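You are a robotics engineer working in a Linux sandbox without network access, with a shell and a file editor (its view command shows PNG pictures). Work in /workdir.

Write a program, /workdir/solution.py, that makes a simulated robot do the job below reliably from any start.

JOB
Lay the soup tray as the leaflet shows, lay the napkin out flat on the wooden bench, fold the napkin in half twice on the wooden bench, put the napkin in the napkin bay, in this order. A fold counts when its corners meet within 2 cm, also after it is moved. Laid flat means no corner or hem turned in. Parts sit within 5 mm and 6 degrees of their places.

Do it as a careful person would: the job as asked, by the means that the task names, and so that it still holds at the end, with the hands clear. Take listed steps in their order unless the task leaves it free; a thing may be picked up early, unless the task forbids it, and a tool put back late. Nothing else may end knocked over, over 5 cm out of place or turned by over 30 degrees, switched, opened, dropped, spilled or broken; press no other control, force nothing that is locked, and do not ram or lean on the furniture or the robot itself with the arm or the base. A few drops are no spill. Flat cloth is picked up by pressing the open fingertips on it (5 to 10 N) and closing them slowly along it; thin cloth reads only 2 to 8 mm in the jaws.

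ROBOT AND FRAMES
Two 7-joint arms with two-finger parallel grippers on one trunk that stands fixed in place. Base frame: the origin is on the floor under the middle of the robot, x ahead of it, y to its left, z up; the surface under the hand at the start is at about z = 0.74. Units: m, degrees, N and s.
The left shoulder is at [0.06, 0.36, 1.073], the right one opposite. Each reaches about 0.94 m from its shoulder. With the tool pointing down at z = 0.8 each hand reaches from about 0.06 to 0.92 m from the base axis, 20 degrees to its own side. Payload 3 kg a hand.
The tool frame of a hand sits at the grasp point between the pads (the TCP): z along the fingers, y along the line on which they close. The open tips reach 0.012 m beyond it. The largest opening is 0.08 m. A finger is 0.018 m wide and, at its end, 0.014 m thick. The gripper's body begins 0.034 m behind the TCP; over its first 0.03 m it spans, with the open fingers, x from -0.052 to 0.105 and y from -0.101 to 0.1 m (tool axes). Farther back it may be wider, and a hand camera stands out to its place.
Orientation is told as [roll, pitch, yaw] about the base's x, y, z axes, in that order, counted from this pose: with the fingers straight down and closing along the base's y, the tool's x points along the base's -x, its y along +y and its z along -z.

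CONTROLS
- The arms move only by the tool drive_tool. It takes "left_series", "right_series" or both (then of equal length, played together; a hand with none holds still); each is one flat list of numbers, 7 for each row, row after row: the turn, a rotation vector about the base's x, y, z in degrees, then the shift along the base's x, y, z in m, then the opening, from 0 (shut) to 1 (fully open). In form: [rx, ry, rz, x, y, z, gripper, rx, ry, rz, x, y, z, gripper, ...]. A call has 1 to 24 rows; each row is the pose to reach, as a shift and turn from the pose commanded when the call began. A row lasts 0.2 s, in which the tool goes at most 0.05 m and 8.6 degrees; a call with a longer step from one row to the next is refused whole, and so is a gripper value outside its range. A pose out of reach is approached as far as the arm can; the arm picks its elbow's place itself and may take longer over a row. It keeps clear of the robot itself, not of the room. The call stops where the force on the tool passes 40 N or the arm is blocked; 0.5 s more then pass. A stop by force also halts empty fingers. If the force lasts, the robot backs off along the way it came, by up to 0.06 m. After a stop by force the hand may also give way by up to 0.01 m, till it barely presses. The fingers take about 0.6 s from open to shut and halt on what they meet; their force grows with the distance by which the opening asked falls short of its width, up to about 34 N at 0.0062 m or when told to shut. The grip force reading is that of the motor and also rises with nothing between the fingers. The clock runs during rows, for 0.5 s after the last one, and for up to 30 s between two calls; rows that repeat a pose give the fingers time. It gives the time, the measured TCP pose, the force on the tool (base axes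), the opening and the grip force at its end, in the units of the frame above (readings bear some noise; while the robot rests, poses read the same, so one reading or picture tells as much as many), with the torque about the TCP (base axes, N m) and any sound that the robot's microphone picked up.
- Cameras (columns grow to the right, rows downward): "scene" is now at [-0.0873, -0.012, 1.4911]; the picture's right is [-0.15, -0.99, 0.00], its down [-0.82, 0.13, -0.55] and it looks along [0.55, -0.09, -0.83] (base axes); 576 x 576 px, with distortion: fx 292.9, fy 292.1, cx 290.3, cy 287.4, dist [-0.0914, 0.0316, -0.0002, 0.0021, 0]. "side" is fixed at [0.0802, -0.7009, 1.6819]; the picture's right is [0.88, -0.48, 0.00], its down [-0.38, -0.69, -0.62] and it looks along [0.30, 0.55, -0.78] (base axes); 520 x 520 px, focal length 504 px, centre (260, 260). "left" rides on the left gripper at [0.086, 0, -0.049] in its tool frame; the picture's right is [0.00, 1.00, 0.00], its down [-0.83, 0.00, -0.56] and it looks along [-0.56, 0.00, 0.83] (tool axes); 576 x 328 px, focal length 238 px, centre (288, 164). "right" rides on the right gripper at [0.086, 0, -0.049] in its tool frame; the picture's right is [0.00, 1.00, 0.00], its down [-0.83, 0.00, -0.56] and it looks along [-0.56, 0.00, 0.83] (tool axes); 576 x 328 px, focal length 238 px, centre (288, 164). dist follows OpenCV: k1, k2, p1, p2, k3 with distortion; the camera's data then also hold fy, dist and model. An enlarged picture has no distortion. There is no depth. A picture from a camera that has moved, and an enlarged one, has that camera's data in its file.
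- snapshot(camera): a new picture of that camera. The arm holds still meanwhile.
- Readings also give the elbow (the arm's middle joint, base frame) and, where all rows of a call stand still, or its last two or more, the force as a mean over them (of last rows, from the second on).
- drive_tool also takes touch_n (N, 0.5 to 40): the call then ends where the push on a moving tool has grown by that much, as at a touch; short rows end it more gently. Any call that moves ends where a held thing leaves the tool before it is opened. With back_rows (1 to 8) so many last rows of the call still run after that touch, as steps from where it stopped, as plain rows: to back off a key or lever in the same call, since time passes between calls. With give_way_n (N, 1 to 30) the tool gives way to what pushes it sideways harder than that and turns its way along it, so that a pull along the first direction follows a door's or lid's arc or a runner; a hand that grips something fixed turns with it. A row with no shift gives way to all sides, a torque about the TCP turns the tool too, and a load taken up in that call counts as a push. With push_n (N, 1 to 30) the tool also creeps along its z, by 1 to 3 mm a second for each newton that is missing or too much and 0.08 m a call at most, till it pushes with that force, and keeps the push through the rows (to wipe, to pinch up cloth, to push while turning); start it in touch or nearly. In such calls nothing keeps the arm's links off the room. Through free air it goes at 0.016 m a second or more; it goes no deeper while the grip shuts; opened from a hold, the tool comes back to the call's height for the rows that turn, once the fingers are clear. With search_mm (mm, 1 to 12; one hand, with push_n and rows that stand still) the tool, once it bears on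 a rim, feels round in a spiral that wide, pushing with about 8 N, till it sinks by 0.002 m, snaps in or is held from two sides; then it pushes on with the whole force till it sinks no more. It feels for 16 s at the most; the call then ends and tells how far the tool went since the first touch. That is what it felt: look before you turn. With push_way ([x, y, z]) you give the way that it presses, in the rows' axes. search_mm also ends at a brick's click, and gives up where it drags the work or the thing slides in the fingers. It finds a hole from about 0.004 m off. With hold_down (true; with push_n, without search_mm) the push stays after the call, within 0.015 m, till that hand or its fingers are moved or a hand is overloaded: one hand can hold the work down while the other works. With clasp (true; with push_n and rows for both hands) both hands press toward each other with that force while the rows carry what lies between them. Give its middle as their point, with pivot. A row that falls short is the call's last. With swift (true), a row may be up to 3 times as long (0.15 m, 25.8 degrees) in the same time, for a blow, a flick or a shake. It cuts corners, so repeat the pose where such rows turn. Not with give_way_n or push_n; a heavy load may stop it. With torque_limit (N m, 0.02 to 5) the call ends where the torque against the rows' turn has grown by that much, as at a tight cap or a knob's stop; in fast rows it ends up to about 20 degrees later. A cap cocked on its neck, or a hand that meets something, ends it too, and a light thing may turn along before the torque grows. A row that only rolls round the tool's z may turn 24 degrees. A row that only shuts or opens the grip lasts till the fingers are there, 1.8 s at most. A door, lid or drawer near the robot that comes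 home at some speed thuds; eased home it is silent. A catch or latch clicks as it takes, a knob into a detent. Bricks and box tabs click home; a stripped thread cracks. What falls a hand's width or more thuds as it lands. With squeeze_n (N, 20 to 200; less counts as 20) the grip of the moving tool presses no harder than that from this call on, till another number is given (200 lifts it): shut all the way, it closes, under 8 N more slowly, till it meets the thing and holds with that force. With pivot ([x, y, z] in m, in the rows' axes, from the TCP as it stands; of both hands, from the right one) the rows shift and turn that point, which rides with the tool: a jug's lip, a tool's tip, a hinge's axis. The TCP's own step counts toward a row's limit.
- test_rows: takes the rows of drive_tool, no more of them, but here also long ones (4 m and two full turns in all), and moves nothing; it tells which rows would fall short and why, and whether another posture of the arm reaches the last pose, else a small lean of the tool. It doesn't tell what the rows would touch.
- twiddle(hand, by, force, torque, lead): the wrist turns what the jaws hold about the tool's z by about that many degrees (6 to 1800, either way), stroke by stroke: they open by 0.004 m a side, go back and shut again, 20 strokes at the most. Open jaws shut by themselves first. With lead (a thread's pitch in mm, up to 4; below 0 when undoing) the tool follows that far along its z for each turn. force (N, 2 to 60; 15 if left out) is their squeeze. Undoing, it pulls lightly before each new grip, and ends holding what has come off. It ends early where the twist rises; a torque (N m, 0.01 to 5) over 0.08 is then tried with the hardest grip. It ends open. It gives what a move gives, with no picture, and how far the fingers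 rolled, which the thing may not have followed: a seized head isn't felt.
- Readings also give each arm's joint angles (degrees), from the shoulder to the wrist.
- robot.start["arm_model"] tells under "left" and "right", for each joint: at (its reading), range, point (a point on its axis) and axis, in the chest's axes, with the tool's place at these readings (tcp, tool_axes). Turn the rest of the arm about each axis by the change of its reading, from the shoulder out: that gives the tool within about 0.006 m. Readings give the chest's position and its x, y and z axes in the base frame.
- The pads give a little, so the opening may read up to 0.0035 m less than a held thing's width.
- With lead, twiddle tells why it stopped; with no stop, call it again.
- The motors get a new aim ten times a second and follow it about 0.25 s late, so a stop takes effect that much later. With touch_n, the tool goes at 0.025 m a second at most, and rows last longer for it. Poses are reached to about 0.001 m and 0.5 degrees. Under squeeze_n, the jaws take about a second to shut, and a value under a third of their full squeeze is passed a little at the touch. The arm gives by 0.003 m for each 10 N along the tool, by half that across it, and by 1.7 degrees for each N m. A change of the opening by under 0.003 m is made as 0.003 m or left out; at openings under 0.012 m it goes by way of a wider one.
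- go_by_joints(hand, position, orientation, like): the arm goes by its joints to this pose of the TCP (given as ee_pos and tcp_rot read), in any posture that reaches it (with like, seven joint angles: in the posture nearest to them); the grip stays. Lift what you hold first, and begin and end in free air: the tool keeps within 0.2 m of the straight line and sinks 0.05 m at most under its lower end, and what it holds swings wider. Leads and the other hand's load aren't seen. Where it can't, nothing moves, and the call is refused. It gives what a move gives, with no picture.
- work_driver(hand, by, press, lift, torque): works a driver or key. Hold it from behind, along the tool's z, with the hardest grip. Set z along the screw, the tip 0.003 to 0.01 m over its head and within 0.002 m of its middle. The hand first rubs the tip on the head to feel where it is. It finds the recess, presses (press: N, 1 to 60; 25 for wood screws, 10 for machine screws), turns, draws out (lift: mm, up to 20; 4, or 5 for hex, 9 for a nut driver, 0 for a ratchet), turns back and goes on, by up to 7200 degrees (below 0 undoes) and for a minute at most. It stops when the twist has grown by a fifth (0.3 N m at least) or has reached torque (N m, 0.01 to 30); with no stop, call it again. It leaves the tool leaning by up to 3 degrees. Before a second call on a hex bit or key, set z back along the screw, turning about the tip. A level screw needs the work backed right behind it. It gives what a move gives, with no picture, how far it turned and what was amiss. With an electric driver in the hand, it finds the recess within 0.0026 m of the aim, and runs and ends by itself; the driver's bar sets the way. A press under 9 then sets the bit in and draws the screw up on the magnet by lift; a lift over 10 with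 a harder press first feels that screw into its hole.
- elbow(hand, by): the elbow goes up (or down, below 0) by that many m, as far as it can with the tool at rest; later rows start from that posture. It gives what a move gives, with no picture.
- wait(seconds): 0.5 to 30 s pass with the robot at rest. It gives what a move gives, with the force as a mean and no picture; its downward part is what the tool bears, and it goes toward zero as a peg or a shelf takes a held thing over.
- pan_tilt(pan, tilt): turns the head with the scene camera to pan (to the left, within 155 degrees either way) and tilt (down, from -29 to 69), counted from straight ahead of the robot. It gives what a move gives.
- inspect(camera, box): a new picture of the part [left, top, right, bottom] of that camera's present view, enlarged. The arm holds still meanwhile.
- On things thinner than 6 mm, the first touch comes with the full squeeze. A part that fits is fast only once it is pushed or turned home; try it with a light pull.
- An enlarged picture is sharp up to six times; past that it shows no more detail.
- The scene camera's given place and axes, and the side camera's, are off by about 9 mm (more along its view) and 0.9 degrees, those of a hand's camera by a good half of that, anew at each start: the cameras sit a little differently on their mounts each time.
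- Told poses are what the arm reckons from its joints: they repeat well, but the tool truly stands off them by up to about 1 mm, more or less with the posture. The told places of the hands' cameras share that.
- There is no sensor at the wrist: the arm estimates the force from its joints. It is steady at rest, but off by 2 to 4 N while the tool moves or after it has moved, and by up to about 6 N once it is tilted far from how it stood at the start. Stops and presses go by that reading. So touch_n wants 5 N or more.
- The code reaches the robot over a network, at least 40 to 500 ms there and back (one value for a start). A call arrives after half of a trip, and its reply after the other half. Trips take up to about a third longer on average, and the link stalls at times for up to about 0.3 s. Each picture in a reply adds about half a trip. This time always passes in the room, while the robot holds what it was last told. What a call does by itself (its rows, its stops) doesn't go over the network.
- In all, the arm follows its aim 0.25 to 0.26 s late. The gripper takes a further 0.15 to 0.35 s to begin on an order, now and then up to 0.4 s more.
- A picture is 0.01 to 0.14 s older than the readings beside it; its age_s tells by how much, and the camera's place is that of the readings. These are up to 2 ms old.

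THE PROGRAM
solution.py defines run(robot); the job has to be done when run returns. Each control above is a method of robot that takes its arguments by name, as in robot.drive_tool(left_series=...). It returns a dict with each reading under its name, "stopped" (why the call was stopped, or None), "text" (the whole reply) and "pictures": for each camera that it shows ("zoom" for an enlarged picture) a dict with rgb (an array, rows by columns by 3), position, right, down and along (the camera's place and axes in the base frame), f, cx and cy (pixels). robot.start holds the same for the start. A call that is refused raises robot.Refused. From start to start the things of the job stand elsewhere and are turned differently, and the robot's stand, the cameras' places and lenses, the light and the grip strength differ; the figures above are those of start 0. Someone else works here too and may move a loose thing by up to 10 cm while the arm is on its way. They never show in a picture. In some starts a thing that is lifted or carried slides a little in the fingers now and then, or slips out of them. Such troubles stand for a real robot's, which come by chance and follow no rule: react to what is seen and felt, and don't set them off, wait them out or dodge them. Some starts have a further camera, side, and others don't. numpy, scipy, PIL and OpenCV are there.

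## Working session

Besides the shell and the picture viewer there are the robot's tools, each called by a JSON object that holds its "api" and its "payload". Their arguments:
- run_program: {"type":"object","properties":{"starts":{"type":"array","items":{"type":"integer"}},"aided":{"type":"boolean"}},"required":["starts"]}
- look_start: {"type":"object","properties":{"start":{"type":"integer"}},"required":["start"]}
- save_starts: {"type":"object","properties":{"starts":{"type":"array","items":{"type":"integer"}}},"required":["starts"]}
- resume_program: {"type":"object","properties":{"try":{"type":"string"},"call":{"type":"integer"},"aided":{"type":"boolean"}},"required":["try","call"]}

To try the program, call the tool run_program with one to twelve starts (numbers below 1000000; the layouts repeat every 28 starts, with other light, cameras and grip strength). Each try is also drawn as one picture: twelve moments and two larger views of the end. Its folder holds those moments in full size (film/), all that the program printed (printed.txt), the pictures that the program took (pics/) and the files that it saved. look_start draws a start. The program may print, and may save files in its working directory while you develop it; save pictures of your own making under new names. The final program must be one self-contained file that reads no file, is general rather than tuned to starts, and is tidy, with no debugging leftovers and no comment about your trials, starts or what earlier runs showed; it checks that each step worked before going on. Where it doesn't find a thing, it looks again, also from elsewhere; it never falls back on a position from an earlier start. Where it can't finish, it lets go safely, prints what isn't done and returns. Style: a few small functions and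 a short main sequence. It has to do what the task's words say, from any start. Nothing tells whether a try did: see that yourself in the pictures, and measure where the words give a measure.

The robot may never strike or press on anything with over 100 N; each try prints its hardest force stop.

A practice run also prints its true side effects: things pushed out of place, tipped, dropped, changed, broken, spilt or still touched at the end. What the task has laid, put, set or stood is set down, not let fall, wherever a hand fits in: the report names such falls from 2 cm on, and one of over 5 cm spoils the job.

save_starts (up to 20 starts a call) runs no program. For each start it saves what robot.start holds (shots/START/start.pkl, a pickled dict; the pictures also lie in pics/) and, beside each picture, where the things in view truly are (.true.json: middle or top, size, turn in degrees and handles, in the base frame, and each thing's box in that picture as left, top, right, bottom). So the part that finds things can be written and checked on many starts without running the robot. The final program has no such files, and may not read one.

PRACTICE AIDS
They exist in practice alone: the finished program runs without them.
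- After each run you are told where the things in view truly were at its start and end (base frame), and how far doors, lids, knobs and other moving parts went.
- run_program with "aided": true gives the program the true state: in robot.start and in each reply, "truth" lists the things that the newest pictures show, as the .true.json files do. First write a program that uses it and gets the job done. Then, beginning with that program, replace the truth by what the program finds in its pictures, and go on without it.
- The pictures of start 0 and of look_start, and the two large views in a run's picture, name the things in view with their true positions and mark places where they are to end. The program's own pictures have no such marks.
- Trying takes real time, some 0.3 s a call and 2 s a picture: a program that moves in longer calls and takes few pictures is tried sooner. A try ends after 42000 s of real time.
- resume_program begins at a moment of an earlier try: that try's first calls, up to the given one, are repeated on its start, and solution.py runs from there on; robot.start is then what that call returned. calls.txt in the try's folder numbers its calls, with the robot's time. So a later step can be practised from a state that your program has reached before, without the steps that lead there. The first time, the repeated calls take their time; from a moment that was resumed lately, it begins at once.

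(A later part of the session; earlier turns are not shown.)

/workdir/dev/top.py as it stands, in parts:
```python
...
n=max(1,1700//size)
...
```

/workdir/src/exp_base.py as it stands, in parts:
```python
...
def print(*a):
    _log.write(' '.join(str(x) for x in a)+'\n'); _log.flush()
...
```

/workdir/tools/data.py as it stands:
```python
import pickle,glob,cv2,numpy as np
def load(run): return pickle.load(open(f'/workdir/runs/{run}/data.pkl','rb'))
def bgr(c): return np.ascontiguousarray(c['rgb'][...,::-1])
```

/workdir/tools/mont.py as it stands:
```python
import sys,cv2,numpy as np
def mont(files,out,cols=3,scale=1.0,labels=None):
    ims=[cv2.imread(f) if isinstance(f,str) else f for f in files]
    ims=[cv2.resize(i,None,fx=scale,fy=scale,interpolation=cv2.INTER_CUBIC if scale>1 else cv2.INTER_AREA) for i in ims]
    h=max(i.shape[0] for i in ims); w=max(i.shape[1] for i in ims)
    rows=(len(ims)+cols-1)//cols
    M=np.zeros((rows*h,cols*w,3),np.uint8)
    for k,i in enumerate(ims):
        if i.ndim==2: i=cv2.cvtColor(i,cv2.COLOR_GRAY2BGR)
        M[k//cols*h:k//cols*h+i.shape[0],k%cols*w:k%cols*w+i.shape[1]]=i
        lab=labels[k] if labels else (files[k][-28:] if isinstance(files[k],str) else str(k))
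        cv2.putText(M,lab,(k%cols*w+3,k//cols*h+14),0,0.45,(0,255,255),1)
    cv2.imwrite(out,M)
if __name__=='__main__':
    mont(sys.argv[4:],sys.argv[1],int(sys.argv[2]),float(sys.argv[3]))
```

```bash
cd /workdir && cat dev/hooks.py dev/cloth_run.py part/90_main.py; cat part/20_views.py
```

```text
# ---- dev hooks
import time as _time, pickle as _pickle, os as _os
np.set_printoptions(suppress=True, precision=4, linewidth=200)
_KIND={'straw bowl stand':'stand','clay soup bowl':'bowl','soup bowl lid':'lid','sauce dish':'dish','cork coaster':'coaster','red clay tumbler':'tumbler','salt shaker':'shaker'}
_D={'log':None,'truth':[],'n':0,'t0':_time.time(),'sim':0,'calls':0}
def _fmt(x):
    if isinstance(x,(float,np.floating)): return '%.4g'%x
    if isinstance(x,(tuple,list)): return '('+' '.join(_fmt(y) for y in x)+')'
    if isinstance(x,np.ndarray): return '['+' '.join(_fmt(y) for y in np.round(x.astype(float),4).ravel())+']'
    return str(x)
def note(*a):
    line=' '.join(_fmt(x) for x in a)
    if _os.environ.get('OFFLINE'):
        if _os.environ['OFFLINE']=='1': print(line)
        return
    if _D['log'] is None: _D['log']=open('log.txt','a')
    _D['log'].write(line+'\n'); _D['log'].flush()
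def note_move(arms,path,origin,options):
    s=arms.state; _D['sim']=s['time_s']
    note('  go t=%.1f r=%d'%(s['time_s'],_time.time()-_D['t0']),s['stopped'] or '',options or '',*[(h[0],np.array(s[h+'_ee_pos']),np.array(s[h+'_tcp_rot']),'err',round(1000*np.linalg.norm(s[h+'_ee_pos']-origin[h][0]),1),np.array(s[h+'_contact_force']),s[h+'_gripper_width'],s[h+'_grip_force']) for h in path])
def note_view(arms,hand,reply,view):
    _D['n']+=1; _D['truth']=reply.get('truth') or []
    note('  view',_D['n'],hand,np.array(arms.state[hand+'_joint angles']))
    pic=dict(view.picture); pic['rgb']=cv2.imencode('.png',pic['rgb'])[1]
    pic.update(tcp=arms.pose(hand),width=arms.width(hand),mount=arms.mount[hand],wood=arms.wood[hand],truth=_D['truth'],hand=hand)
    _pickle.dump(pic,open('view%03d.pkl'%_D['n'],'wb'))
def _true(piece):
    T=[t for t in _D['truth'] if _KIND.get(t['name'])==piece.kind]
    if not T: return ''
    t=min(T,key=lambda t:distance(t['centre'],piece.middle))
    return 'true err %s tilt %s'%(_fmt(((piece.middle-t['centre'])*1000).round(1)),t['tilt'])
def note_piece(tag,piece,before=None):
    note(' ',tag,piece.kind,piece.middle,'tilt %.1f m %.2f c %.2f'%(piece.tilt(),piece.match,getattr(piece,'colour',-1)),'' if before is None else ('moved',((piece.middle-before.middle)*1000).round(1)),_true(piece))
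def note_tray(tag,tray,quality,mount=None):
    T=[t for t in _D['truth'] if t['name']=='soup tray']
    note(' ',tag,tray,'q %.2f'%quality,'' if mount is None else np.r_[np.degrees(mount[:3]),mount[3:]*1000].round(2),T and (T[0]['centre'],T[0]['yaw']))
def note_leaflet(L):
    T=[t for t in _D['truth'] if 'leaflet' in t['name']]
    note('  leaflet',L,T and L-np.r_[T[0]['centre'][:2]-.0965*towards(T[0]['yaw']+90),T[0]['yaw']+90])
def note_held(arms,held,seen):
    s=seen.within(*arms.pose('right')); T=[t for t in _D['truth'] if _KIND.get(t['name'])==held.kind]
    p,R=arms.pose('right')
    tr=T and ((min((np.array(t['centre']) for t in T),key=lambda c:distance(c,seen.middle))-p)@R-held.middle)*1000
    note('  held',held.kind,'seen-model',((s.middle-held.middle)*1000).round(1),'turn %.1f m %.2f'%(angle(s.axis,held.axis),seen.match),'true-model',tr if len(T)==0 else tr.round(1))
def _nap():
    T=[t for t in _D['truth'] if t['name']=='napkin']
    if not T: return 'napkin unseen'
    K=np.array(T[0]['own_corners']); _D['K']=K
    d=[int(round(1000*np.linalg.norm(K[i]-K[j]))) for i,j in ((0,1),(1,2),(2,3),(3,0),(0,2),(1,3))]
    return 'NAP open %.2f top %.3f d %s K %s'%(T[0]['lies_open'],T[0]['top_z'],d,(K*1000).round().astype(int).tolist())
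def note_sheet(sheet):
    note(' sheet v%d share %.3f whole %d'%(_D['n'],sheet.share,sheet.whole),sheet.middle,_nap())
def note_cloth(arms,tag):
    if not _D.get('watch'): return note(' ',tag,[arms.width(h) for h in HANDS])
    r=arms.robot.snapshot(camera='scene'); _D['truth']=r.get('truth') or []
    note(' ',tag,[arms.width(h) for h in HANDS],_nap())
def _snap(arms,tag,cams):
    _D['k']=_D.get('k',0)+1
    for c in cams:
        r=arms.robot.snapshot(camera=c); cv2.imwrite('s%03d_%s_%s.jpg'%(_D['k'],tag.replace(' ','_'),c[0]),r['pictures'][c]['rgb'][...,::-1])
def _off(hold):
    K=_D['K']; out=[]
    for h,c in hold.corners().items():
        k=K[np.argsort(np.linalg.norm(K[:,:2]-c,axis=1))[:2]]
        out.append([(int(1000*(q[:2]-c)@towards(hold.way)),int(1000*(q[:2]-c)@towards(hold.line)),int(1000*(q[2]-BENCH))) for q in k if distance(q,c)<0.1])
    return out
def note_snap(arms,tag,end=None,cams=HANDS):
    if _D.get('watch') and tag in _D.get('snaps',()): _snap(arms,tag,cams)
    if tag in ('low','down') and tag not in _D.get('snaps',()): return
    note_cloth(arms,tag)
    if end is not None and 'K' in _D and _D.get('watch'): note('  OFF',_off(end))
def note_corners(hold,corners):
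    _nap(); K=_D.get('K')
    note('  corners',*[None if c is None else ('moved',((c-e)*1000).round(0),'err',None if K is None else ((c-K[np.linalg.norm(K[:,:2]-c,axis=1).argmin(),:2])*1000).round(0)) for c,e in zip(corners,hold.corners().values())])
def note_fold(n):
    note('STAGE',n,'t=%d'%_D['sim'],_nap())
def next_variant(end):
    if end.half>0.115: _D['v']=_D.get('v',0)+1
    KNOB.update(two=int(_D.get('v',0)%3>0))
    note('variant',KNOB['two'],0,end.half)
def note_strip(bench,end):
    if not _D.get('watch'): return
    arms=bench.arms
    arms.go({h:(at(arms.pose(h)[0],BENCH+0.06),) for h in HANDS})
    arms.go(end.wider(-0.025).astride(0.07),hold=1)
    for h in HANDS: bench.look(h)
    note('STRIPVIEWS',_D['n']-1,_D['n'],str(end),_nap())
def note_quarter(bench,corners):
    pass
def enough_lays():
    _D['flats']=_D.get('flats',0)+1; note('FLAT',_D['flats'])
    return _D['flats']>=_D.get('want',1) or _D['sim']>_D.get('limit',1e9)-130
import re as _re
def start_no(robot):
    m=_re.search(r'start(\d+)',_os.getcwd())
    key=tuple(np.round(robot.start['left_ee_pos'],3))
    return int(m[1]) if m else _STARTS.get(key,0)
def setup(robot):
    _D['watch']=True
    bench=Bench(Arms(robot))
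    robot.pan_tilt(pan=22,tilt=52)
    bench.rest("right"); bench.find_tray("left"); bench.find_edges(); bench.rest("left")
    bench.find_tray("right"); bench.find_leaflet(); bench.travel("right",*STANDBY)
    for step in LAYING: bench.pieces.append(place_of(bench,step))
    _pickle.dump(dict(tray=bench.tray,leaflet=bench.leaflet,front=bench.front,left=bench.left,mount=bench.arms.mount,wood=bench.arms.wood),open('bench.pkl','wb'))
    return bench
def run(robot):
    global PLEAT,FOOT
    s=start_no(robot); note('start',s,_os.getcwd())
    v=_ORDER.index(s) if s in _ORDER else 0
    _D['v']=v; _D['want']=2
    _D['limit']=620; _D['snaps']=('in bay',)
    note('knob',KNOB,FOOT,PLEAT)
    bench=setup(robot)
    try: serve_napkin(bench); note('DONE')
    except Unfinished as trouble: note('UNFINISHED',trouble)
    except Exception:
        import traceback; note('CRASH',traceback.format_exc())
_ORDER=[0,1,3,5,7,11,12,13,15,20,21,22]
_STARTS={(0.496, 0.175, 1.02): 0, (0.518, 0.177, 1.041): 1, (0.601, 0.231, 1.052): 2, (0.539, 0.196, 1.068): 3, (0.577, 0.224, 1.039): 4, (0.5, 0.152, 0.999): 5, (0.602, 0.341, 1.073): 6, (0.406, 0.056, 1.067): 7, (0.508, 0.179, 1.046): 8, (0.632, 0.28, 1.065): 9, (0.546, 0.287, 1.076): 10, (0.437, 0.278, 1.038): 11, (0.613, 0.281, 1.048): 12, (0.541, 0.272, 1.045): 13, (0.594, 0.186, 0.999): 14, (0.601, 0.212, 1.014): 15, (0.477, 0.274, 1.029): 16, (0.605, 0.242, 1.035): 17, (0.596, 0.336, 0.978): 18, (0.629, 0.187, 1.016): 19, (0.54, 0.174, 1.031): 20, (0.581, 0.255, 1.047): 21, (0.65, 0.253, 1.061): 22, (0.619, 0.213, 0.978): 23, (0.637, 0.162, 1.003): 24, (0.577, 0.165, 1.036): 25, (0.564, 0.221, 0.999): 26, (0.492, 0.18, 1.069): 27}


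# ---------------------------------------------------------------- the job

def run(robot):
    bench = Bench(Arms(robot))
    try:
        bench.rest("left")
        bench.find_tray()
        bench.find_leaflet()
        bench.find_pieces(WARE)
        lay_tray(bench)
    except Unfinished as trouble:
        print("Not done:", trouble)
    bench.rest("right")


# ---------------------------------------------------------------- pictures

class View:
    """A picture and its camera; mount is the camera's offset (turn, shift) in its own axes.

    tint holds log(red / green) and log(green / blue) less those of the bench's wood, light the log brightness.
    """

    def __init__(self, picture, mount=np.zeros(6), wood=(0.22, 0.35)):
        self.picture = picture
        self.rgb = picture["rgb"].astype(np.float32)
        self.smooth = cv2.GaussianBlur(self.rgb, (0, 0), 0.7)
        self.told = Rot.from_matrix([picture[k] for k in ("right", "down", "along")]).as_matrix()
        self.free = np.ones(self.rgb.shape[:2], np.uint8)
        logs = np.log(cv2.GaussianBlur(self.rgb, (0, 0), 1.0) + 6)
        self.tint = logs[..., :2] - logs[..., 1:] - wood
        self.light = logs.mean(2) - np.percentile(logs.mean(2), 70)
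        self.remount(mount)

    def remount(self, mount):
        self.eye = self.picture["position"] + mount[3:] @ self.told
        self.axes = Rot.from_rotvec(-mount[:3]).as_matrix() @ self.told

    def project(self, points):
        q = (points - self.eye) @ self.axes.T
        return q[..., :2] / np.maximum(q[..., 2:], 1e-3) * self.picture["f"] + [self.picture["cx"], self.picture["cy"]]

    def sample(self, image, pixels):
        """The image's values at these pixels, zero outside the picture."""
        flat = (pixels - 0.5).astype(np.float32).reshape(-1, pixels.shape[-2] if pixels.ndim > 2 else 1, 2)
        return cv2.remap(image, flat, None, cv2.INTER_LINEAR).reshape(pixels.shape[:-1] + image.shape[2:])

    def sees(self, points):
        return self.sample(self.free, self.project(points)) > 0

    def cover(self, points, grow=0):
        """The pixels within the points' hull, grown by so many pixels."""
        mask = np.zeros_like(self.free)
        points = points[(points - self.eye) @ self.axes[2] > 0.015]
        if len(points):
            hull = cv2.convexHull(np.int32(np.clip(self.project(points), -4000, 4000)))
            cv2.fillConvexPoly(mask, hull, 1)
            if grow:
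                cv2.polylines(mask, [hull], True, 1, 2 * grow)
        return mask

    def without(self, pieces):
        """The same view with these pieces masked out."""
        view = copy.copy(self)
        for piece in pieces:
            view.free = view.free & ~self.cover(piece.skin(), 2)
        return view

    def scale(self, points):
        """Pixels for each metre at these points."""
        return self.picture["f"] / np.maximum((points - self.eye) @ self.axes[2], 0.02)


class Edges:
    """Where a model's edges show in a view, sought along their normals within reach (m)."""

    def __init__(self, view, points, tangents, outward, reach, contrast):
        pixels = view.project(points)
        along = unit(view.project(points + 1e-4 * tangents) - pixels)
        normal = along[:, ::-1] * [1, -1]
        normal *= np.sign(((view.project(points + 1e-4 * outward) - pixels) * normal).sum(1) + 1e-12)[:, None]
        span = max(1.5, reach * np.median(view.scale(points)))
        steps = np.linspace(-span, span, 2 * int(min(3 * span, 24)) + 1)
        line = pixels[:, None] + steps[:, None] * normal[:, None]
        gap = max(0.8, span / 12) * normal[:, None]
        step = contrast(view.sample(view.smooth, line - gap), view.sample(view.smooth, line + gap))
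        best = np.clip((step * (1 - 0.4 * (steps / span) ** 2)).argmax(1), 1, len(steps) - 2)
        before, peak, after = (step[np.arange(len(best)), best + k] for k in (-1, 0, 1))
        summit = np.clip((after - before) / (2 * np.maximum(2 * peak - before - after, 1e-6)), -1, 1)
        self.view, self.normal = view, normal
        self.found = pixels + (steps[best] + summit * (steps[1] - steps[0]))[:, None] * normal
        self.shown = view.sample(view.free, line[:, [0, -1]]).all(1)
        self.weight = np.clip(peak, 0, 1) * self.shown

    def misses(self, points):
        """How far, in pixels, the points lie from the edges that were found."""
        return ((self.view.project(points) - self.found) * self.normal).sum(1)


def darker_inside(inner, outer):
    return (outer - inner).sum(-1) / 45


def much_darker_inside(inner, outer):
    return np.log((outer.sum(-1) + 25) / (inner.sum(-1) + 25)) / 0.3


def any_change(inner, outer):
    change = np.log((outer + 50) / (inner + 50))
    light = change.mean(-1, keepdims=True)
    return np.sqrt((light[..., 0] / 0.1) ** 2 + (((change - light) / 0.04) ** 2).sum(-1))
```

```bash
cd /workdir; ls runs/076_start15; tail -22 runs/076_start15/log.txt | cut -c1-330; python - <<'P'
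import pickle,numpy as np
s=pickle.load(open('/workdir/shots/0/start.pkl','rb'))
for j in s['arm_model']['left']['joints'] if 'joints' in s['arm_model']['left'] else []: print(j)
print(s['arm_model']['left'].keys() if isinstance(s['arm_model']['left'],dict) else type(s['arm_model']['left']))
P
```

```text
calls.txt
film
film.png
log.txt
pics
printed.txt
solution.py
view001.pkl
view002.pkl
  go t=383.4 r=718   (l [0.476 0.4885 0.7588] [0.9 0.1 -90.9] err 0.7 [0.7 -1.1 0.4] 0.0021 29.4) (r [0.4719 0.2041 0.7596] [-1.1 -0.1 89] err 0.6 [1.3 0.8 0.6] 0.0021 40.2)
  go t=385.2 r=725  {'push_n': 6} (l [0.476 0.488 0.7544] [0.9 0.1 -90.9] err 4.4 [0 -1.5 4.8] 0.0021 29.5) (r [0.4721 0.2045 0.7567] [-1.1 -0.2 88.9] err 2.9 [0.4 2.1 5.5] 0.0021 40)
  go t=388.4 r=737  {'push_n': 6} (l [0.4981 0.4882 0.7544] [0.9 0.1 -90.8] err 0.8 [-2.4 0.6 5.5] 0.0452 0.3) (r [0.494 0.2039 0.7544] [-0.5 0 89.1] err 2.8 [-3.2 1.1 6.6] 0.0453 0.5)
  go t=389.5 r=742   (l [0.4987 0.4882 0.7827] [1.1 0.1 -90.8] err 1.8 [0 0.8 -1.4] 0.0451 0) (r [0.4946 0.2028 0.7815] [-0.9 0 89] err 3.2 [1.2 0.8 -0.1] 0.0451 0)
  go t=391.1 r=743   (l [0.4681 0.4627 0.8223] [0.4 -0.2 -90.7] err 0.7 [-0.1 1.6 -0.4] 0.0451 0) (r [0.4649 0.2293 0.8222] [-0.3 0.2 89.1] err 0.5 [1.7 1.2 -0.6] 0.0451 0.1)
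  view 1 left [-28.7 10.4 13.1 152.2 -6.6 17.5 -100.3]
  view 2 right [52.6 47.2 3.6 85.2 -4.1 47.7 -31.2]
  go t=392.8 r=746   (l [0.4509 0.4807 0.762] [1.6 0.3 -91.3] err 0.7 [0.2 0.5 0.1] 0.0451 0) (r [0.4584 0.2124 0.7618] [-2 -0.4 89.4] err 0.6 [-0.4 -0.1 -0.6] 0.0451 0.1)
  go t=394.4 r=751  {'push_n': 7} (l [0.4507 0.48 0.7541] [1.4 0.3 -91.3] err 7.9 [0.6 1.6 0.9] 0.0451 0.3) (r [0.4583 0.213 0.7535] [-1.8 -0.3 89.5] err 8.3 [-1.8 -1 5.7] 0.0452 0.2)
  go t=395.4 r=755 stopped in row 3 (left hand): the force on the tool passed its limit at 56 N (the readings are from after the stop); the commanded pose is now the measured one {'push_n': 9} (l [0.4514 0.4798 0.7553] [1.2 0.3 -91.2] err 1.4 [0.9 0.1 1.4] 0.0451 0.1) (r [0.4583 0.2129 0.7537] [-1.7 -0.3 89.5] err 0.2 [-0.9 1.3 
dict_keys(['at', 'range', 'point', 'axis', 'slides', 'tcp', 'tool_axes'])
```

```bash
cd /workdir && cat dev/top.py; cat dev/lib.py | head -40; grep -h STRIPVIEWS runs/073_*/log.txt | cut -c1-200; grep -l STRIPVIEWS runs/07*/log.txt
```

```text
"""top.py size span run:view ... : top views round the true corners' middle, with the true corners marked"""
import sys,re
_a=sys.argv; sys.argv=['x']
exec(open('/workdir/dev/lib.py').read())
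size,span=int(_a[1]),float(_a[2]); ims=[]
for t in _a[3:]:
    run,n=t.split(':'); n=int(n)
    pic=pickle.load(open('/workdir/runs/%s/view%03d.pkl'%(run,n),'rb')); v=getview(run,n)
    K=np.array([x for x in pic['truth'] if x['name']=='napkin'][0]['own_corners']); mid=np.array([x for x in pic['truth'] if x['name']=='napkin'][0]['centre'][:2])
    px=span/size; c=mid-span/2
    im=ground(v,np.ascontiguousarray(v.picture['rgb']),BENCH+.002,c,(size,size),px)
    im=np.ascontiguousarray(im[::-1,::-1,::-1]).astype(np.uint8)
    for j,k in enumerate(K):
        q=size-1-((k[:2]-c)/px); cv2.circle(im,(int(q[1]),int(q[0])),3,[(0,255,255),(255,255,0),(255,0,255),(0,255,0)][j],1)
    cv2.putText(im,t.split('start')[1],(3,14),0,0.5,(0,255,255)); ims.append(im)
n=max(1,1700//size)
while len(ims)%n and len(ims)>n: ims.append(np.zeros_like(ims[0]))
cv2.imwrite('/workdir/view/a.png',np.vstack([np.hstack(ims[i:i+n]) for i in range(0,len(ims),n)]))
import sys,glob,time,pickle,os; sys.path.insert(0,'/workdir/tools')
os.environ.setdefault('OFFLINE','1')
from data import load,bgr
from mont import mont
from truth import truth
_src=''.join(open(f).read() for f in sorted(glob.glob('/workdir/part/*.py')))+open('/workdir/dev/hooks.py').read()
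open('/tmp/_all.py','w').write(_src)
exec(compile(_src,'/tmp/_all.py','exec'))
DEV=_D
def dots(im,uv,col=(0,255,0),r=10):
    for u in np.clip(uv,-100,2000): cv2.circle(im,(int((u[0]-.5)*16),int((u[1]-.5)*16)),r,col,-1,cv2.LINE_AA,4)
KIND=_KIND
def rundir(run): return sorted(glob.glob('/workdir/runs/%s*'%run),key=len)[0]
def getview(run,n):
    c=pickle.load(open('%s/view%03d.pkl'%(rundir(run),n),'rb')); c['rgb']=cv2.imdecode(c['rgb'],1)
    v=View(c,c['mount'],c['wood']); p,R=c['tcp']; DEV['truth']=c['truth']
    for f in fingers(c['width']): v.free&=~v.cover(f@R.T+p,7)
    return v
STRIPVIEWS 24 25 ([0.6104 0.2808] 89.79 -1 0.1429) NAP open 0.51 top 0.758 d [300, 27, 303, 10, 304, 299] K [[619, 429, 742], [600, 130, 743], [626, 125, 741], [629, 428, 741]]
STRIPVIEWS 23 24 ([0.4228 0.3162] 92.03 1 0.1441) NAP open 0.50 top 0.756 d [27, 296, 49, 299, 303, 297] K [[424, 169, 742], [397, 174, 742], [387, 470, 748], [436, 468, 743]]
STRIPVIEWS 36 37 ([0.4303 0.385] 89.99 1 0.143) NAP open 0.52 top 0.756 d [17, 301, 45, 286, 296, 293] K [[422, 531, 742], [406, 537, 741], [397, 236, 741], [441, 246, 742]]
STRIPVIEWS 26 27 ([0.429 0.3466] 89.18 1 0.1419) NAP open 0.52 top 0.758 d [25, 304, 17, 302, 308, 299] K [[433, 189, 742], [408, 192, 741], [404, 496, 741], [420, 491, 745]]
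STRIPVIEWS 27 28 ([0.6044 0.3133] 89.42 -1 0.1451) NAP open 0.51 top 0.756 d [303, 6, 306, 49, 301, 309] K [[635, 164, 741], [622, 467, 741], [617, 464, 743], [586, 160, 742]]
STRIPVIEWS 27 28 ([0.4267 0.3315] 92.3 1 0.1419) NAP open 0.47 top 0.762 d [30, 269, 25, 290, 292, 268] K [[419, 485, 744], [400, 462, 744], [402, 193, 743], [427, 195, 743]]
STRIPVIEWS 39 40 ([0.4336 0.3358] 90.92 1 0.1414) NAP open 0.50 top 0.756 d [22, 285, 26, 297, 299, 285] K [[408, 489, 742], [425, 476, 745], [429, 191, 743], [403, 192, 745]]
STRIPVIEWS 27 28 ([0.5923 0.2841] 84.3 -1 0.1371) NAP open 0.51 top 0.757 d [26, 288, 25, 291, 299, 282] K [[634, 427, 743], [609, 420, 742], [575, 134, 744], [599, 138, 741]]
runs/073_start0/log.txt
runs/073_start1/log.txt
runs/073_start13/log.txt
runs/073_start15/log.txt
runs/073_start20/log.txt
runs/073_start22/log.txt
runs/073_start3/log.txt
runs/073_start7/log.txt
```

```bash
cd /workdir && python - <<'P'
import pickle,numpy as np
s=pickle.load(open('/workdir/shots/0/start.pkl','rb'))
print(s['arm_model']['left']['range']); print(s['arm_model']['left']['at'])
P
python - <<'P'
import re,glob,numpy as np
# force stops by place in all cloth runs
for f in sorted(glob.glob('/workdir/runs/07[0-6]_*/log.txt')):
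    for l in open(f):
        if 'passed its limit' in l:
            h=re.search(r'\((left|right) hand\)',l); n=re.search(r'limit at (\d+) N',l)
            hh=h[1][0] if h else None
            m=re.search(r'\(%s \[([^\]]*)\] \[([^\]]*)\]'%(hh or '.'),l); p=np.array(m[1].split(),float)
            o=re.search(r"\{.*\}",l)
            print(f.split('/')[3],hh,n[1],o and o[0],p.round(2),'r %.2f'%np.hypot(p[0]-.06,p[1]-(.36 if hh!='r' else -.36)),m[2])
P
python dev/top.py 420 0.14 073_start0:24 > /dev/null; cat dev/t22.py
```

```text
[[-164.0, 164.0], [-99.0, 99.0], [-164.0, 164.0], [6.0, 174.0], [-164.0, 164.0], [-33.0, 179.0], [-209.0, 119.0]]
[16.99, -9.05, 5.96, 136.94, 1.23, 52.18, 22.16]
070_start12 l 41 None [0.39 0.25 0.75] r 0.35 0 0 -89.7
070_start12 l 40 None [0.51 0.25 0.75] r 0.47 -0.1 0 -89.9
071_start1 l 40 None [0.44 0.42 0.75] r 0.38 0 0 -90.1
071_start1 l 40 None [0.48 0.42 0.75] r 0.42 0.1 0 -90.2
071_start12 l 40 None [0.4  0.28 0.75] r 0.35 0 0 -90.4
071_start12 l 40 {'touch_n': 5} [0.36 0.42 0.75] r 0.31 0 0 -90
071_start12 l 40 None [0.48 0.42 0.75] r 0.42 -0.1 0 -90
071_start21 l 40 {'push_n': 7} [0.36 0.28 0.75] r 0.32 -0.1 0 -89.9
071_start21 l 40 {'push_n': 7} [0.36 0.42 0.75] r 0.31 -0.1 0 -90.2
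071_start21 l 77 {'push_n': 7} [0.37 0.42 0.75] r 0.31 -0.1 0 -90.2
071_start21 l 40 {'push_n': 7} [0.36 0.42 0.75] r 0.31 -0.1 0 -90.2
071_start21 l 74 {'push_n': 7} [0.4  0.42 0.75] r 0.35 -0.2 0.1 -89.8
071_start21 l 57 {'push_n': 7} [0.4  0.42 0.75] r 0.34 -0.1 0.1 -89.9
071_start21 l 47 {'push_n': 7} [0.44 0.42 0.75] r 0.39 -0.1 0.1 -90.1
071_start21 l 50 {'push_n': 7} [0.49 0.42 0.75] r 0.44 -0.1 -0.1 -90
071_start23 l 40 {'push_n': 7} [0.36 0.28 0.75] r 0.31 -0.1 -19.8 -89.9
071_start23 l 40 {'push_n': 7} [0.36 0.28 0.75] r 0.31 0 -19.8 -90
071_start23 l 53 {'push_n': 7} [0.41 0.28 0.75] r 0.36 -0.1 -19.8 -89.8
071_start23 l 46 {'push_n': 7} [0.4  0.28 0.75] r 0.35 -0.1 -19.8 -89.8
071_start23 l 40 {'push_n': 7} [0.45 0.28 0.75] r 0.40 0 -19.8 -89.9
071_start23 l 40 {'push_n': 7} [0.48 0.28 0.75] r 0.43 -0.1 -19.5 -89.7
071_start23 l 40 {'push_n': 7} [0.36 0.42 0.75] r 0.31 -0.2 -20.2 -90
071_start23 l 75 {'push_n': 7} [0.36 0.42 0.75] r 0.31 0 -20.4 -90
071_start23 l 40 {'push_n': 7} [0.36 0.42 0.75] r 0.31 0 -20.2 -90
071_start23 l 60 {'push_n': 7} [0.35 0.42 0.75] r 0.29 0.1 -20.3 -90.3
071_start23 l 40 {'push_n': 7} [0.44 0.42 0.75] r 0.38 0.1 -20.1 -89.8
071_start23 l 40 {'push_n': 7} [0.48 0.42 0.75] r 0.43 0 -19.7 -90.2
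071_start25 l 40 {'push_n': 7} [0.36 0.28 0.75] r 0.31 0 0 -89.9
071_start25 l 40 {'push_n': 7} [0.49 0.28 0.75] r 0.44 -0.2 0 -90
071_start25 l 40 {'push_n': 7} [0.41 0.42 0.75] r 0.35 0 0 -90.2
071_start3 l 40 {'push_n': 7} [0.36 0.28 0.75] r 0.31 0 0.1 -90.1
071_start3 l 40 {'push_n': 7} [0.4  0.28 0.75] r 0.35 0 0.2 -89.8
071_start3 l 40 {'push_n': 7} [0.45 0.28 0.75] r 0.40 -0.1 0 -90
071_start3 l 40 {'push_n': 7} [0.4  0.42 0.75] r 0.35 -0.1 0 -89.8
071_start3 l 40 {'push_n': 7} [0.44 0.42 0.75] r 0.39 0 0 -90
071_start3 l 42 {'push_n': 7} [0.43 0.42 0.75] r 0.37 -0.1 0 -90.1
071_start3 l 40 {'push_n': 7} [0.49 0.42 0.75] r 0.43 0 0 -90.1
073_start0 l 53 {'push_n': 20} [0.6  0.43 0.75] r 0.55 -0.1 -8.5 -139.8
073_start0 l 103 {'push_n': 20} [0.61 0.34 0.76] r 0.55 -0.1 -12.4 -89.5
073_start1 l 55 {'push_n': 9} [0.49 0.46 0.76] r 0.44 4.7 0 -88.2
073_start20 r 60 {'push_n': 20} [0.42 0.27 0.76] r 0.73 0.1 -5 49.9
073_start20 r 51 {'push_n': 20} [0.57 0.21 0.76] r 0.77 -0.2 -3.3 100
073_start22 l 71 {'push_n': 20} [0.72 0.38 0.75] r 0.66 0 -0.3 -110.1
073_start3 l 48 {'push_n': 9} [0.49 0.48 0.76] r 0.45 5 -0.3 -90.1
075_start15 l 47 {'push_n': 9} [0.49 0.49 0.75] r 0.45 1.8 0.2 -91
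076_start15 l 56 {'push_n': 9} [0.45 0.48 0.76] r 0.41 1.2 0.3 -91.2
import sys,re
_a=sys.argv; sys.argv=['x']
exec(open('/workdir/dev/lib.py').read())
ims=[]
for t in _a[1:]:
    run,n=t.split(':'); n=int(n)
    pic=pickle.load(open('/workdir/runs/%s/view%03d.pkl'%(run,n),'rb')); v=getview(run,n)
    K=np.array([x for x in pic['truth'] if x['name']=='napkin'][0]['own_corners'])
    im=np.ascontiguousarray(v.picture['rgb'][...,::-1])
    for j,k in enumerate(K):
        u=v.project(k[None])[0]
        if abs(u).max()<2000: cv2.circle(im,(int(u[0]),int(u[1])),4,(0,255,255),1)
    cv2.putText(im,t.split('start')[1]+' '+pic['hand'],(3,14),0,0.5,(0,255,255)); ims.append(im); print(t,pic['hand'],np.r_[np.degrees(pic['mount'][:3]),1000*pic['mount'][3:]].round(1))
cv2.imwrite('/workdir/view/a.png',np.vstack([np.hstack(ims[i:i+2]) for i in range(0,len(ims),2)]))
```

```bash
cd /workdir && for s in 0 20 15; do n=$(grep -n "  half" runs/073_start$s/log.txt | head -1 | cut -d: -f1); sed -n "$((n-1)),$((n+4))p" runs/073_start$s/log.txt | cut -c1-130; t=$(sed -n "$((n-1))p" runs/073_start$s/log.txt | grep -o "t=[0-9]*" | cut -c3-); grep -n -E " ($t|$((t+1))|$((t+2))|$((t+3)))\.[0-9]" runs/073_start$s/calls.txt | cut -c1-110; done; python dev/t22.py 073_start0:24 073_start0:25 073_start1:23 073_start1:24 073_start20:27 073_start20:28 073_start3:39 073_start3:40 >/dev/null
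```

```text
  go t=388.0 r=2746   (l [0.486 0.4319 0.8115] [0.1 0.1 -90.1] err 0.5 [0 -2.3 0.2] 0.0022 22.8) (r [0.4861 0.1469 0.8115] [-0.2 -
  half (0.0022 0.0022) NAP open 0.56 top 0.814 d [303, 131, 303, 124, 333, 324] K [[488, 441, 770], [480, 138, 784], [604, 130, 74
  view 22 left [-10 13.2 0.4 149.8 -0.4 16.8 -99.3]
  view 23 right [41.9 40.2 8.7 100.8 -8.9 39.3 -34.5]
  corners (moved [24 -10] err [-1 -0]) (moved [23 -6] err [2 -1])
  go t=391.5 r=2808   (l [0.5558 0.4234 0.7595] [-5.2 -0.1 -90] err 1.1 [1.1 -2.7 0.7] 0.0022 22.8) (r [0.5534 0.138 0.7588] [5 -0
196:196 388.0 s drive_tool
197:197 388.1 s snapshot
198:198 388.1 s snapshot
199:199 388.5 s snapshot
200:200 391.5 s drive_tool
  go t=578.9 r=3589   (l [0.4787 0.4602 0.8112] [0 0 -90.3] err 0.9 [-0.9 -2.8 -0.2] 0.0022 26.2) (r [0.4784 0.17 0.8119] [0.2 -0.
  half (0.0022 0.0022) NAP open 0.55 top 0.813 d [302, 123, 308, 131, 330, 331] K [[600, 163, 741], [602, 465, 741], [482, 470, 76
  view 25 left [-11.7 13.2 -1.5 150 1.2 16.8 -104.6]
  view 26 right [45.7 42.1 6.7 96.9 -6.5 41.4 -34.8]
  corners (moved [26 -6] err [-0 -0]) (moved [23 3] err [-1 -1])
  go t=582.8 r=3617   (l [0.551 0.4587 0.7601] [-5.2 0.1 -90.6] err 1.6 [0.3 -2.4 -0.1] 0.0022 25.6) (r [0.5473 0.1691 0.7589] [5.
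278:278 578.9 s drive_tool
279:279 579.0 s snapshot
280:280 579.2 s snapshot
281:281 579.7 s snapshot
  go t=380.1 r=2508   (l [0.5569 0.4786 0.8126] [0 0.1 -89.6] err 0.7 [0.7 -0.2 0.2] 0.002 29) (r [0.5565 0.1955 0.8118] [0 -0.1 9
  half (0.002 0.0021) NAP open 0.55 top 0.817 d [120, 303, 112, 299, 333, 311] K [[543, 183, 790], [434, 192, 741], [436, 495, 741
  view 24 left [-22.7 21.6 8.4 134.7 -7.7 24.1 -97.5]
  view 25 right [45 54.2 4.5 74.1 -4.5 51.8 -39.7]
  corners (moved [-25 6] err [-1 1]) (moved [-29 13] err [-3 5])
  go t=383.8 r=2570   (l [0.487 0.4875 0.7587] [5.1 0 -90.9] err 0.3 [1.4 -1 0.4] 0.002 29.5) (r [0.4833 0.204 0.7595] [-4.8 0 89.
189:189 380.1 s drive_tool
190:190 380.2 s snapshot
191:191 380.3 s snapshot
192:192 380.7 s snapshot
193:193 383.8 s drive_tool
```

View /workdir/view/a.png

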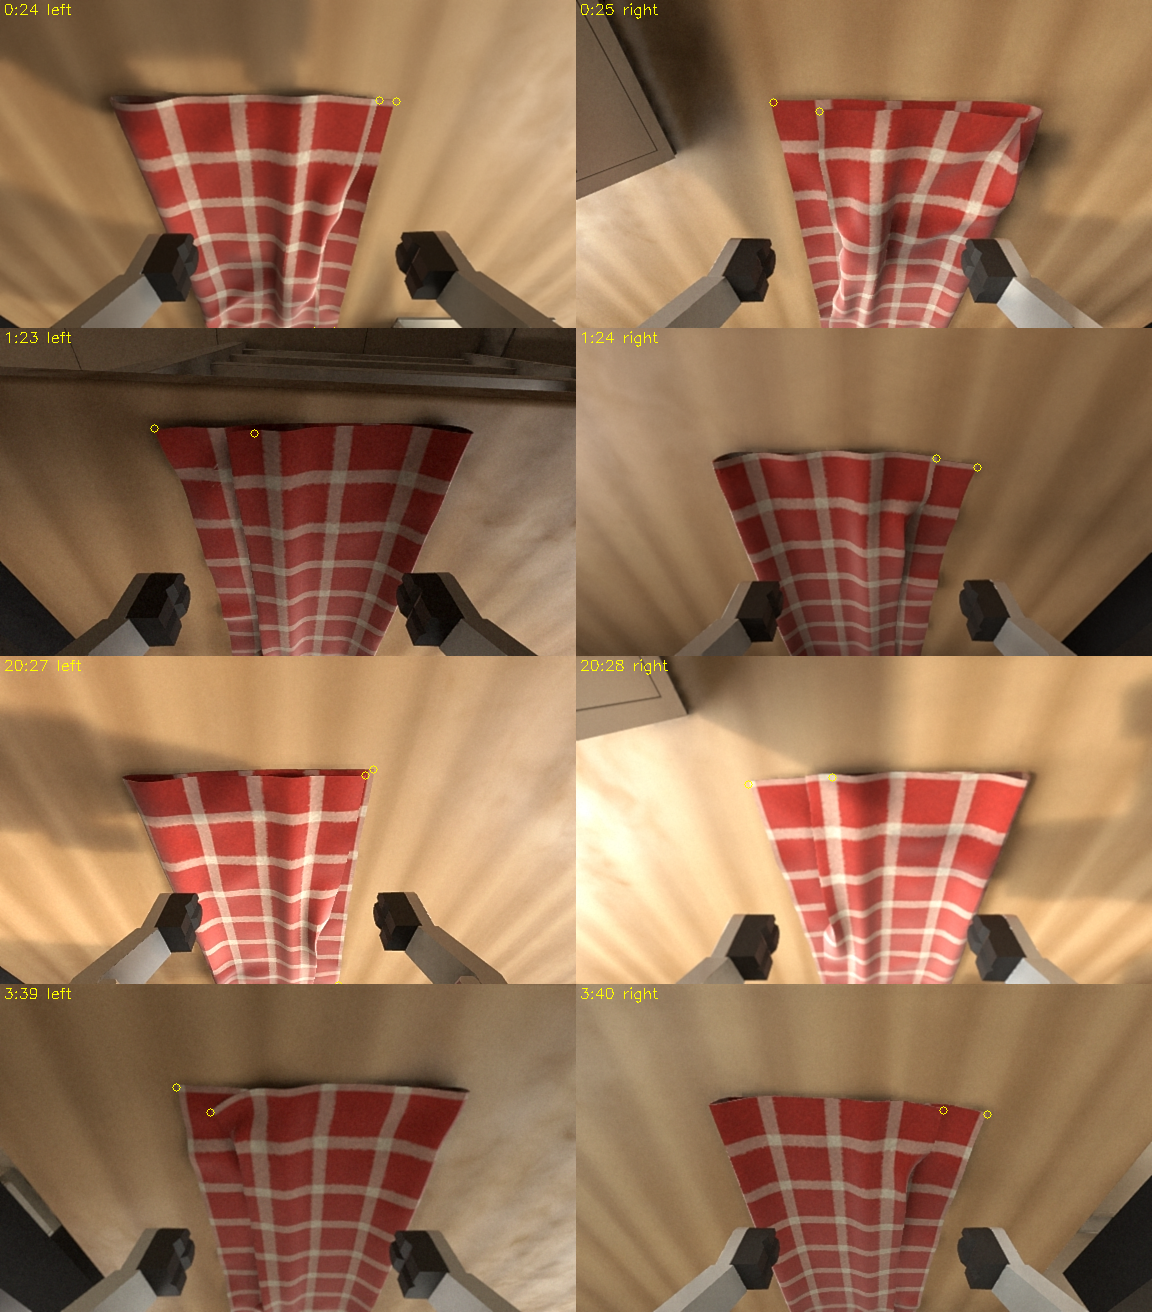

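```bash
cd /workdir
for s in 0 1 3 7 12 13 15 20 22; do l=$(grep -m1 "STAGE 0" runs/073_start$s/log.txt); t=$(echo $l | grep -o "t=[0-9]*" | cut -c3-); echo "$s $(grep -m1 edges runs/073_start$s/log.txt) $l" | cut -c1-230; grep -E " $t\.[0-9] | $((t+1))\.[0-9] " runs/073_start$s/calls.txt | tail -2 | tr '\n' ';'; echo; done; grep -h -E "STAGE|fold" runs/047_start*/log.txt | cut -c1-220 | head -20
```

```text
0 edges 0.228 0.5939 STAGE 0 t=354 NAP open 0.98 top 0.749 d [300, 303, 301, 296, 429, 420] K [[769, 316, 741], [577, 86, 741], [342, 277, 744], [540, 504, 742]]
177 354.8 s drive_tool;178 354.8 s snapshot;
1 edges 0.228 0.4943 STAGE 0 t=294 NAP open 0.99 top 0.751 d [303, 296, 304, 304, 429, 425] K [[389, 264, 741], [589, 36, 741], [816, 226, 741], [622, 460, 741]]
130 294.8 s drive_tool;131 294.9 s snapshot;
3 edges 0.282 0.5407 STAGE 0 t=364 NAP open 0.97 top 0.750 d [300, 297, 302, 305, 426, 426] K [[457, 482, 742], [752, 429, 741], [705, 136, 741], [406, 181, 742]]
187 364.9 s drive_tool;188 365.2 s snapshot;
7 edges 0.228 0.4913 STAGE 0 t=538 NAP open 0.97 top 0.749 d [303, 297, 300, 302, 427, 422] K [[488, 405, 741], [715, 205, 742], [522, -21, 745], [294, 174, 741]]
222 538.1 s drive_tool;223 538.5 s snapshot;
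12 edges 0.232 0.5903 
1 1.4 s pan_tilt;
13 edges 0.23 0.5904 STAGE 0 t=485 NAP open 0.99 top 0.747 d [302, 302, 290, 290, 425, 412] K [[509, 525, 742], [795, 428, 741], [696, 143, 741], [425, 247, 741]]
242 485.9 s drive_tool;243 486.0 s snapshot;
15 edges 0.23 0.592 STAGE 0 t=346 NAP open 0.97 top 0.751 d [292, 302, 296, 305, 427, 418] K [[356, 303, 741], [613, 165, 742], [765, 426, 741], [506, 569, 741]]
170 346.8 s drive_tool;171 346.9 s snapshot;
20 edges 0.196 0.5948 STAGE 0 t=543 NAP open 1.00 top 0.748 d [304, 302, 305, 299, 429, 427] K [[358, 296, 742], [554, 529, 742], [785, 335, 742], [587, 103, 741]]
259 543.9 s drive_tool;260 544.1 s snapshot;
22 edges 0.28 0.5899 STAGE 0 t=520 NAP open 0.94 top 0.754 d [289, 280, 297, 302, 416, 410] K [[523, 568, 741], [760, 402, 741], [615, 162, 741], [360, 314, 751]]
240 520.2 s drive_tool;241 520.5 s snapshot;
fold 1 ([0.4406 0.362] 68.77 0.1251) 0
fold 2 ([0.4818 0.2262] 106 0.068) 0
fold 3 ([0.5354 0.2467] 105.5 0.068) 0
fold 1 ([0.4712 0.3658] 70.07 0.1248) 0
fold 2 ([0.4339 0.3223] 96.71 0.068) 0
fold 3 ([0.4898 0.3346] 93.53 0.068) 0.06161
fold 1 ([0.5179 0.3018] 72.82 0.1246) 0
fold 2 ([0.5002 0.2199] 103.8 0.068) 0
fold 3 ([0.5395 0.2425] 96.49 0.068) 0
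fold 1 ([0.4968 0.3277] 84.01 0.1338) 0
fold 2 ([0.4905 0.2575] 105.4 0.068) 0
fold 3 ([0.5418 0.2695] 102.1 0.068) 0.02596
```

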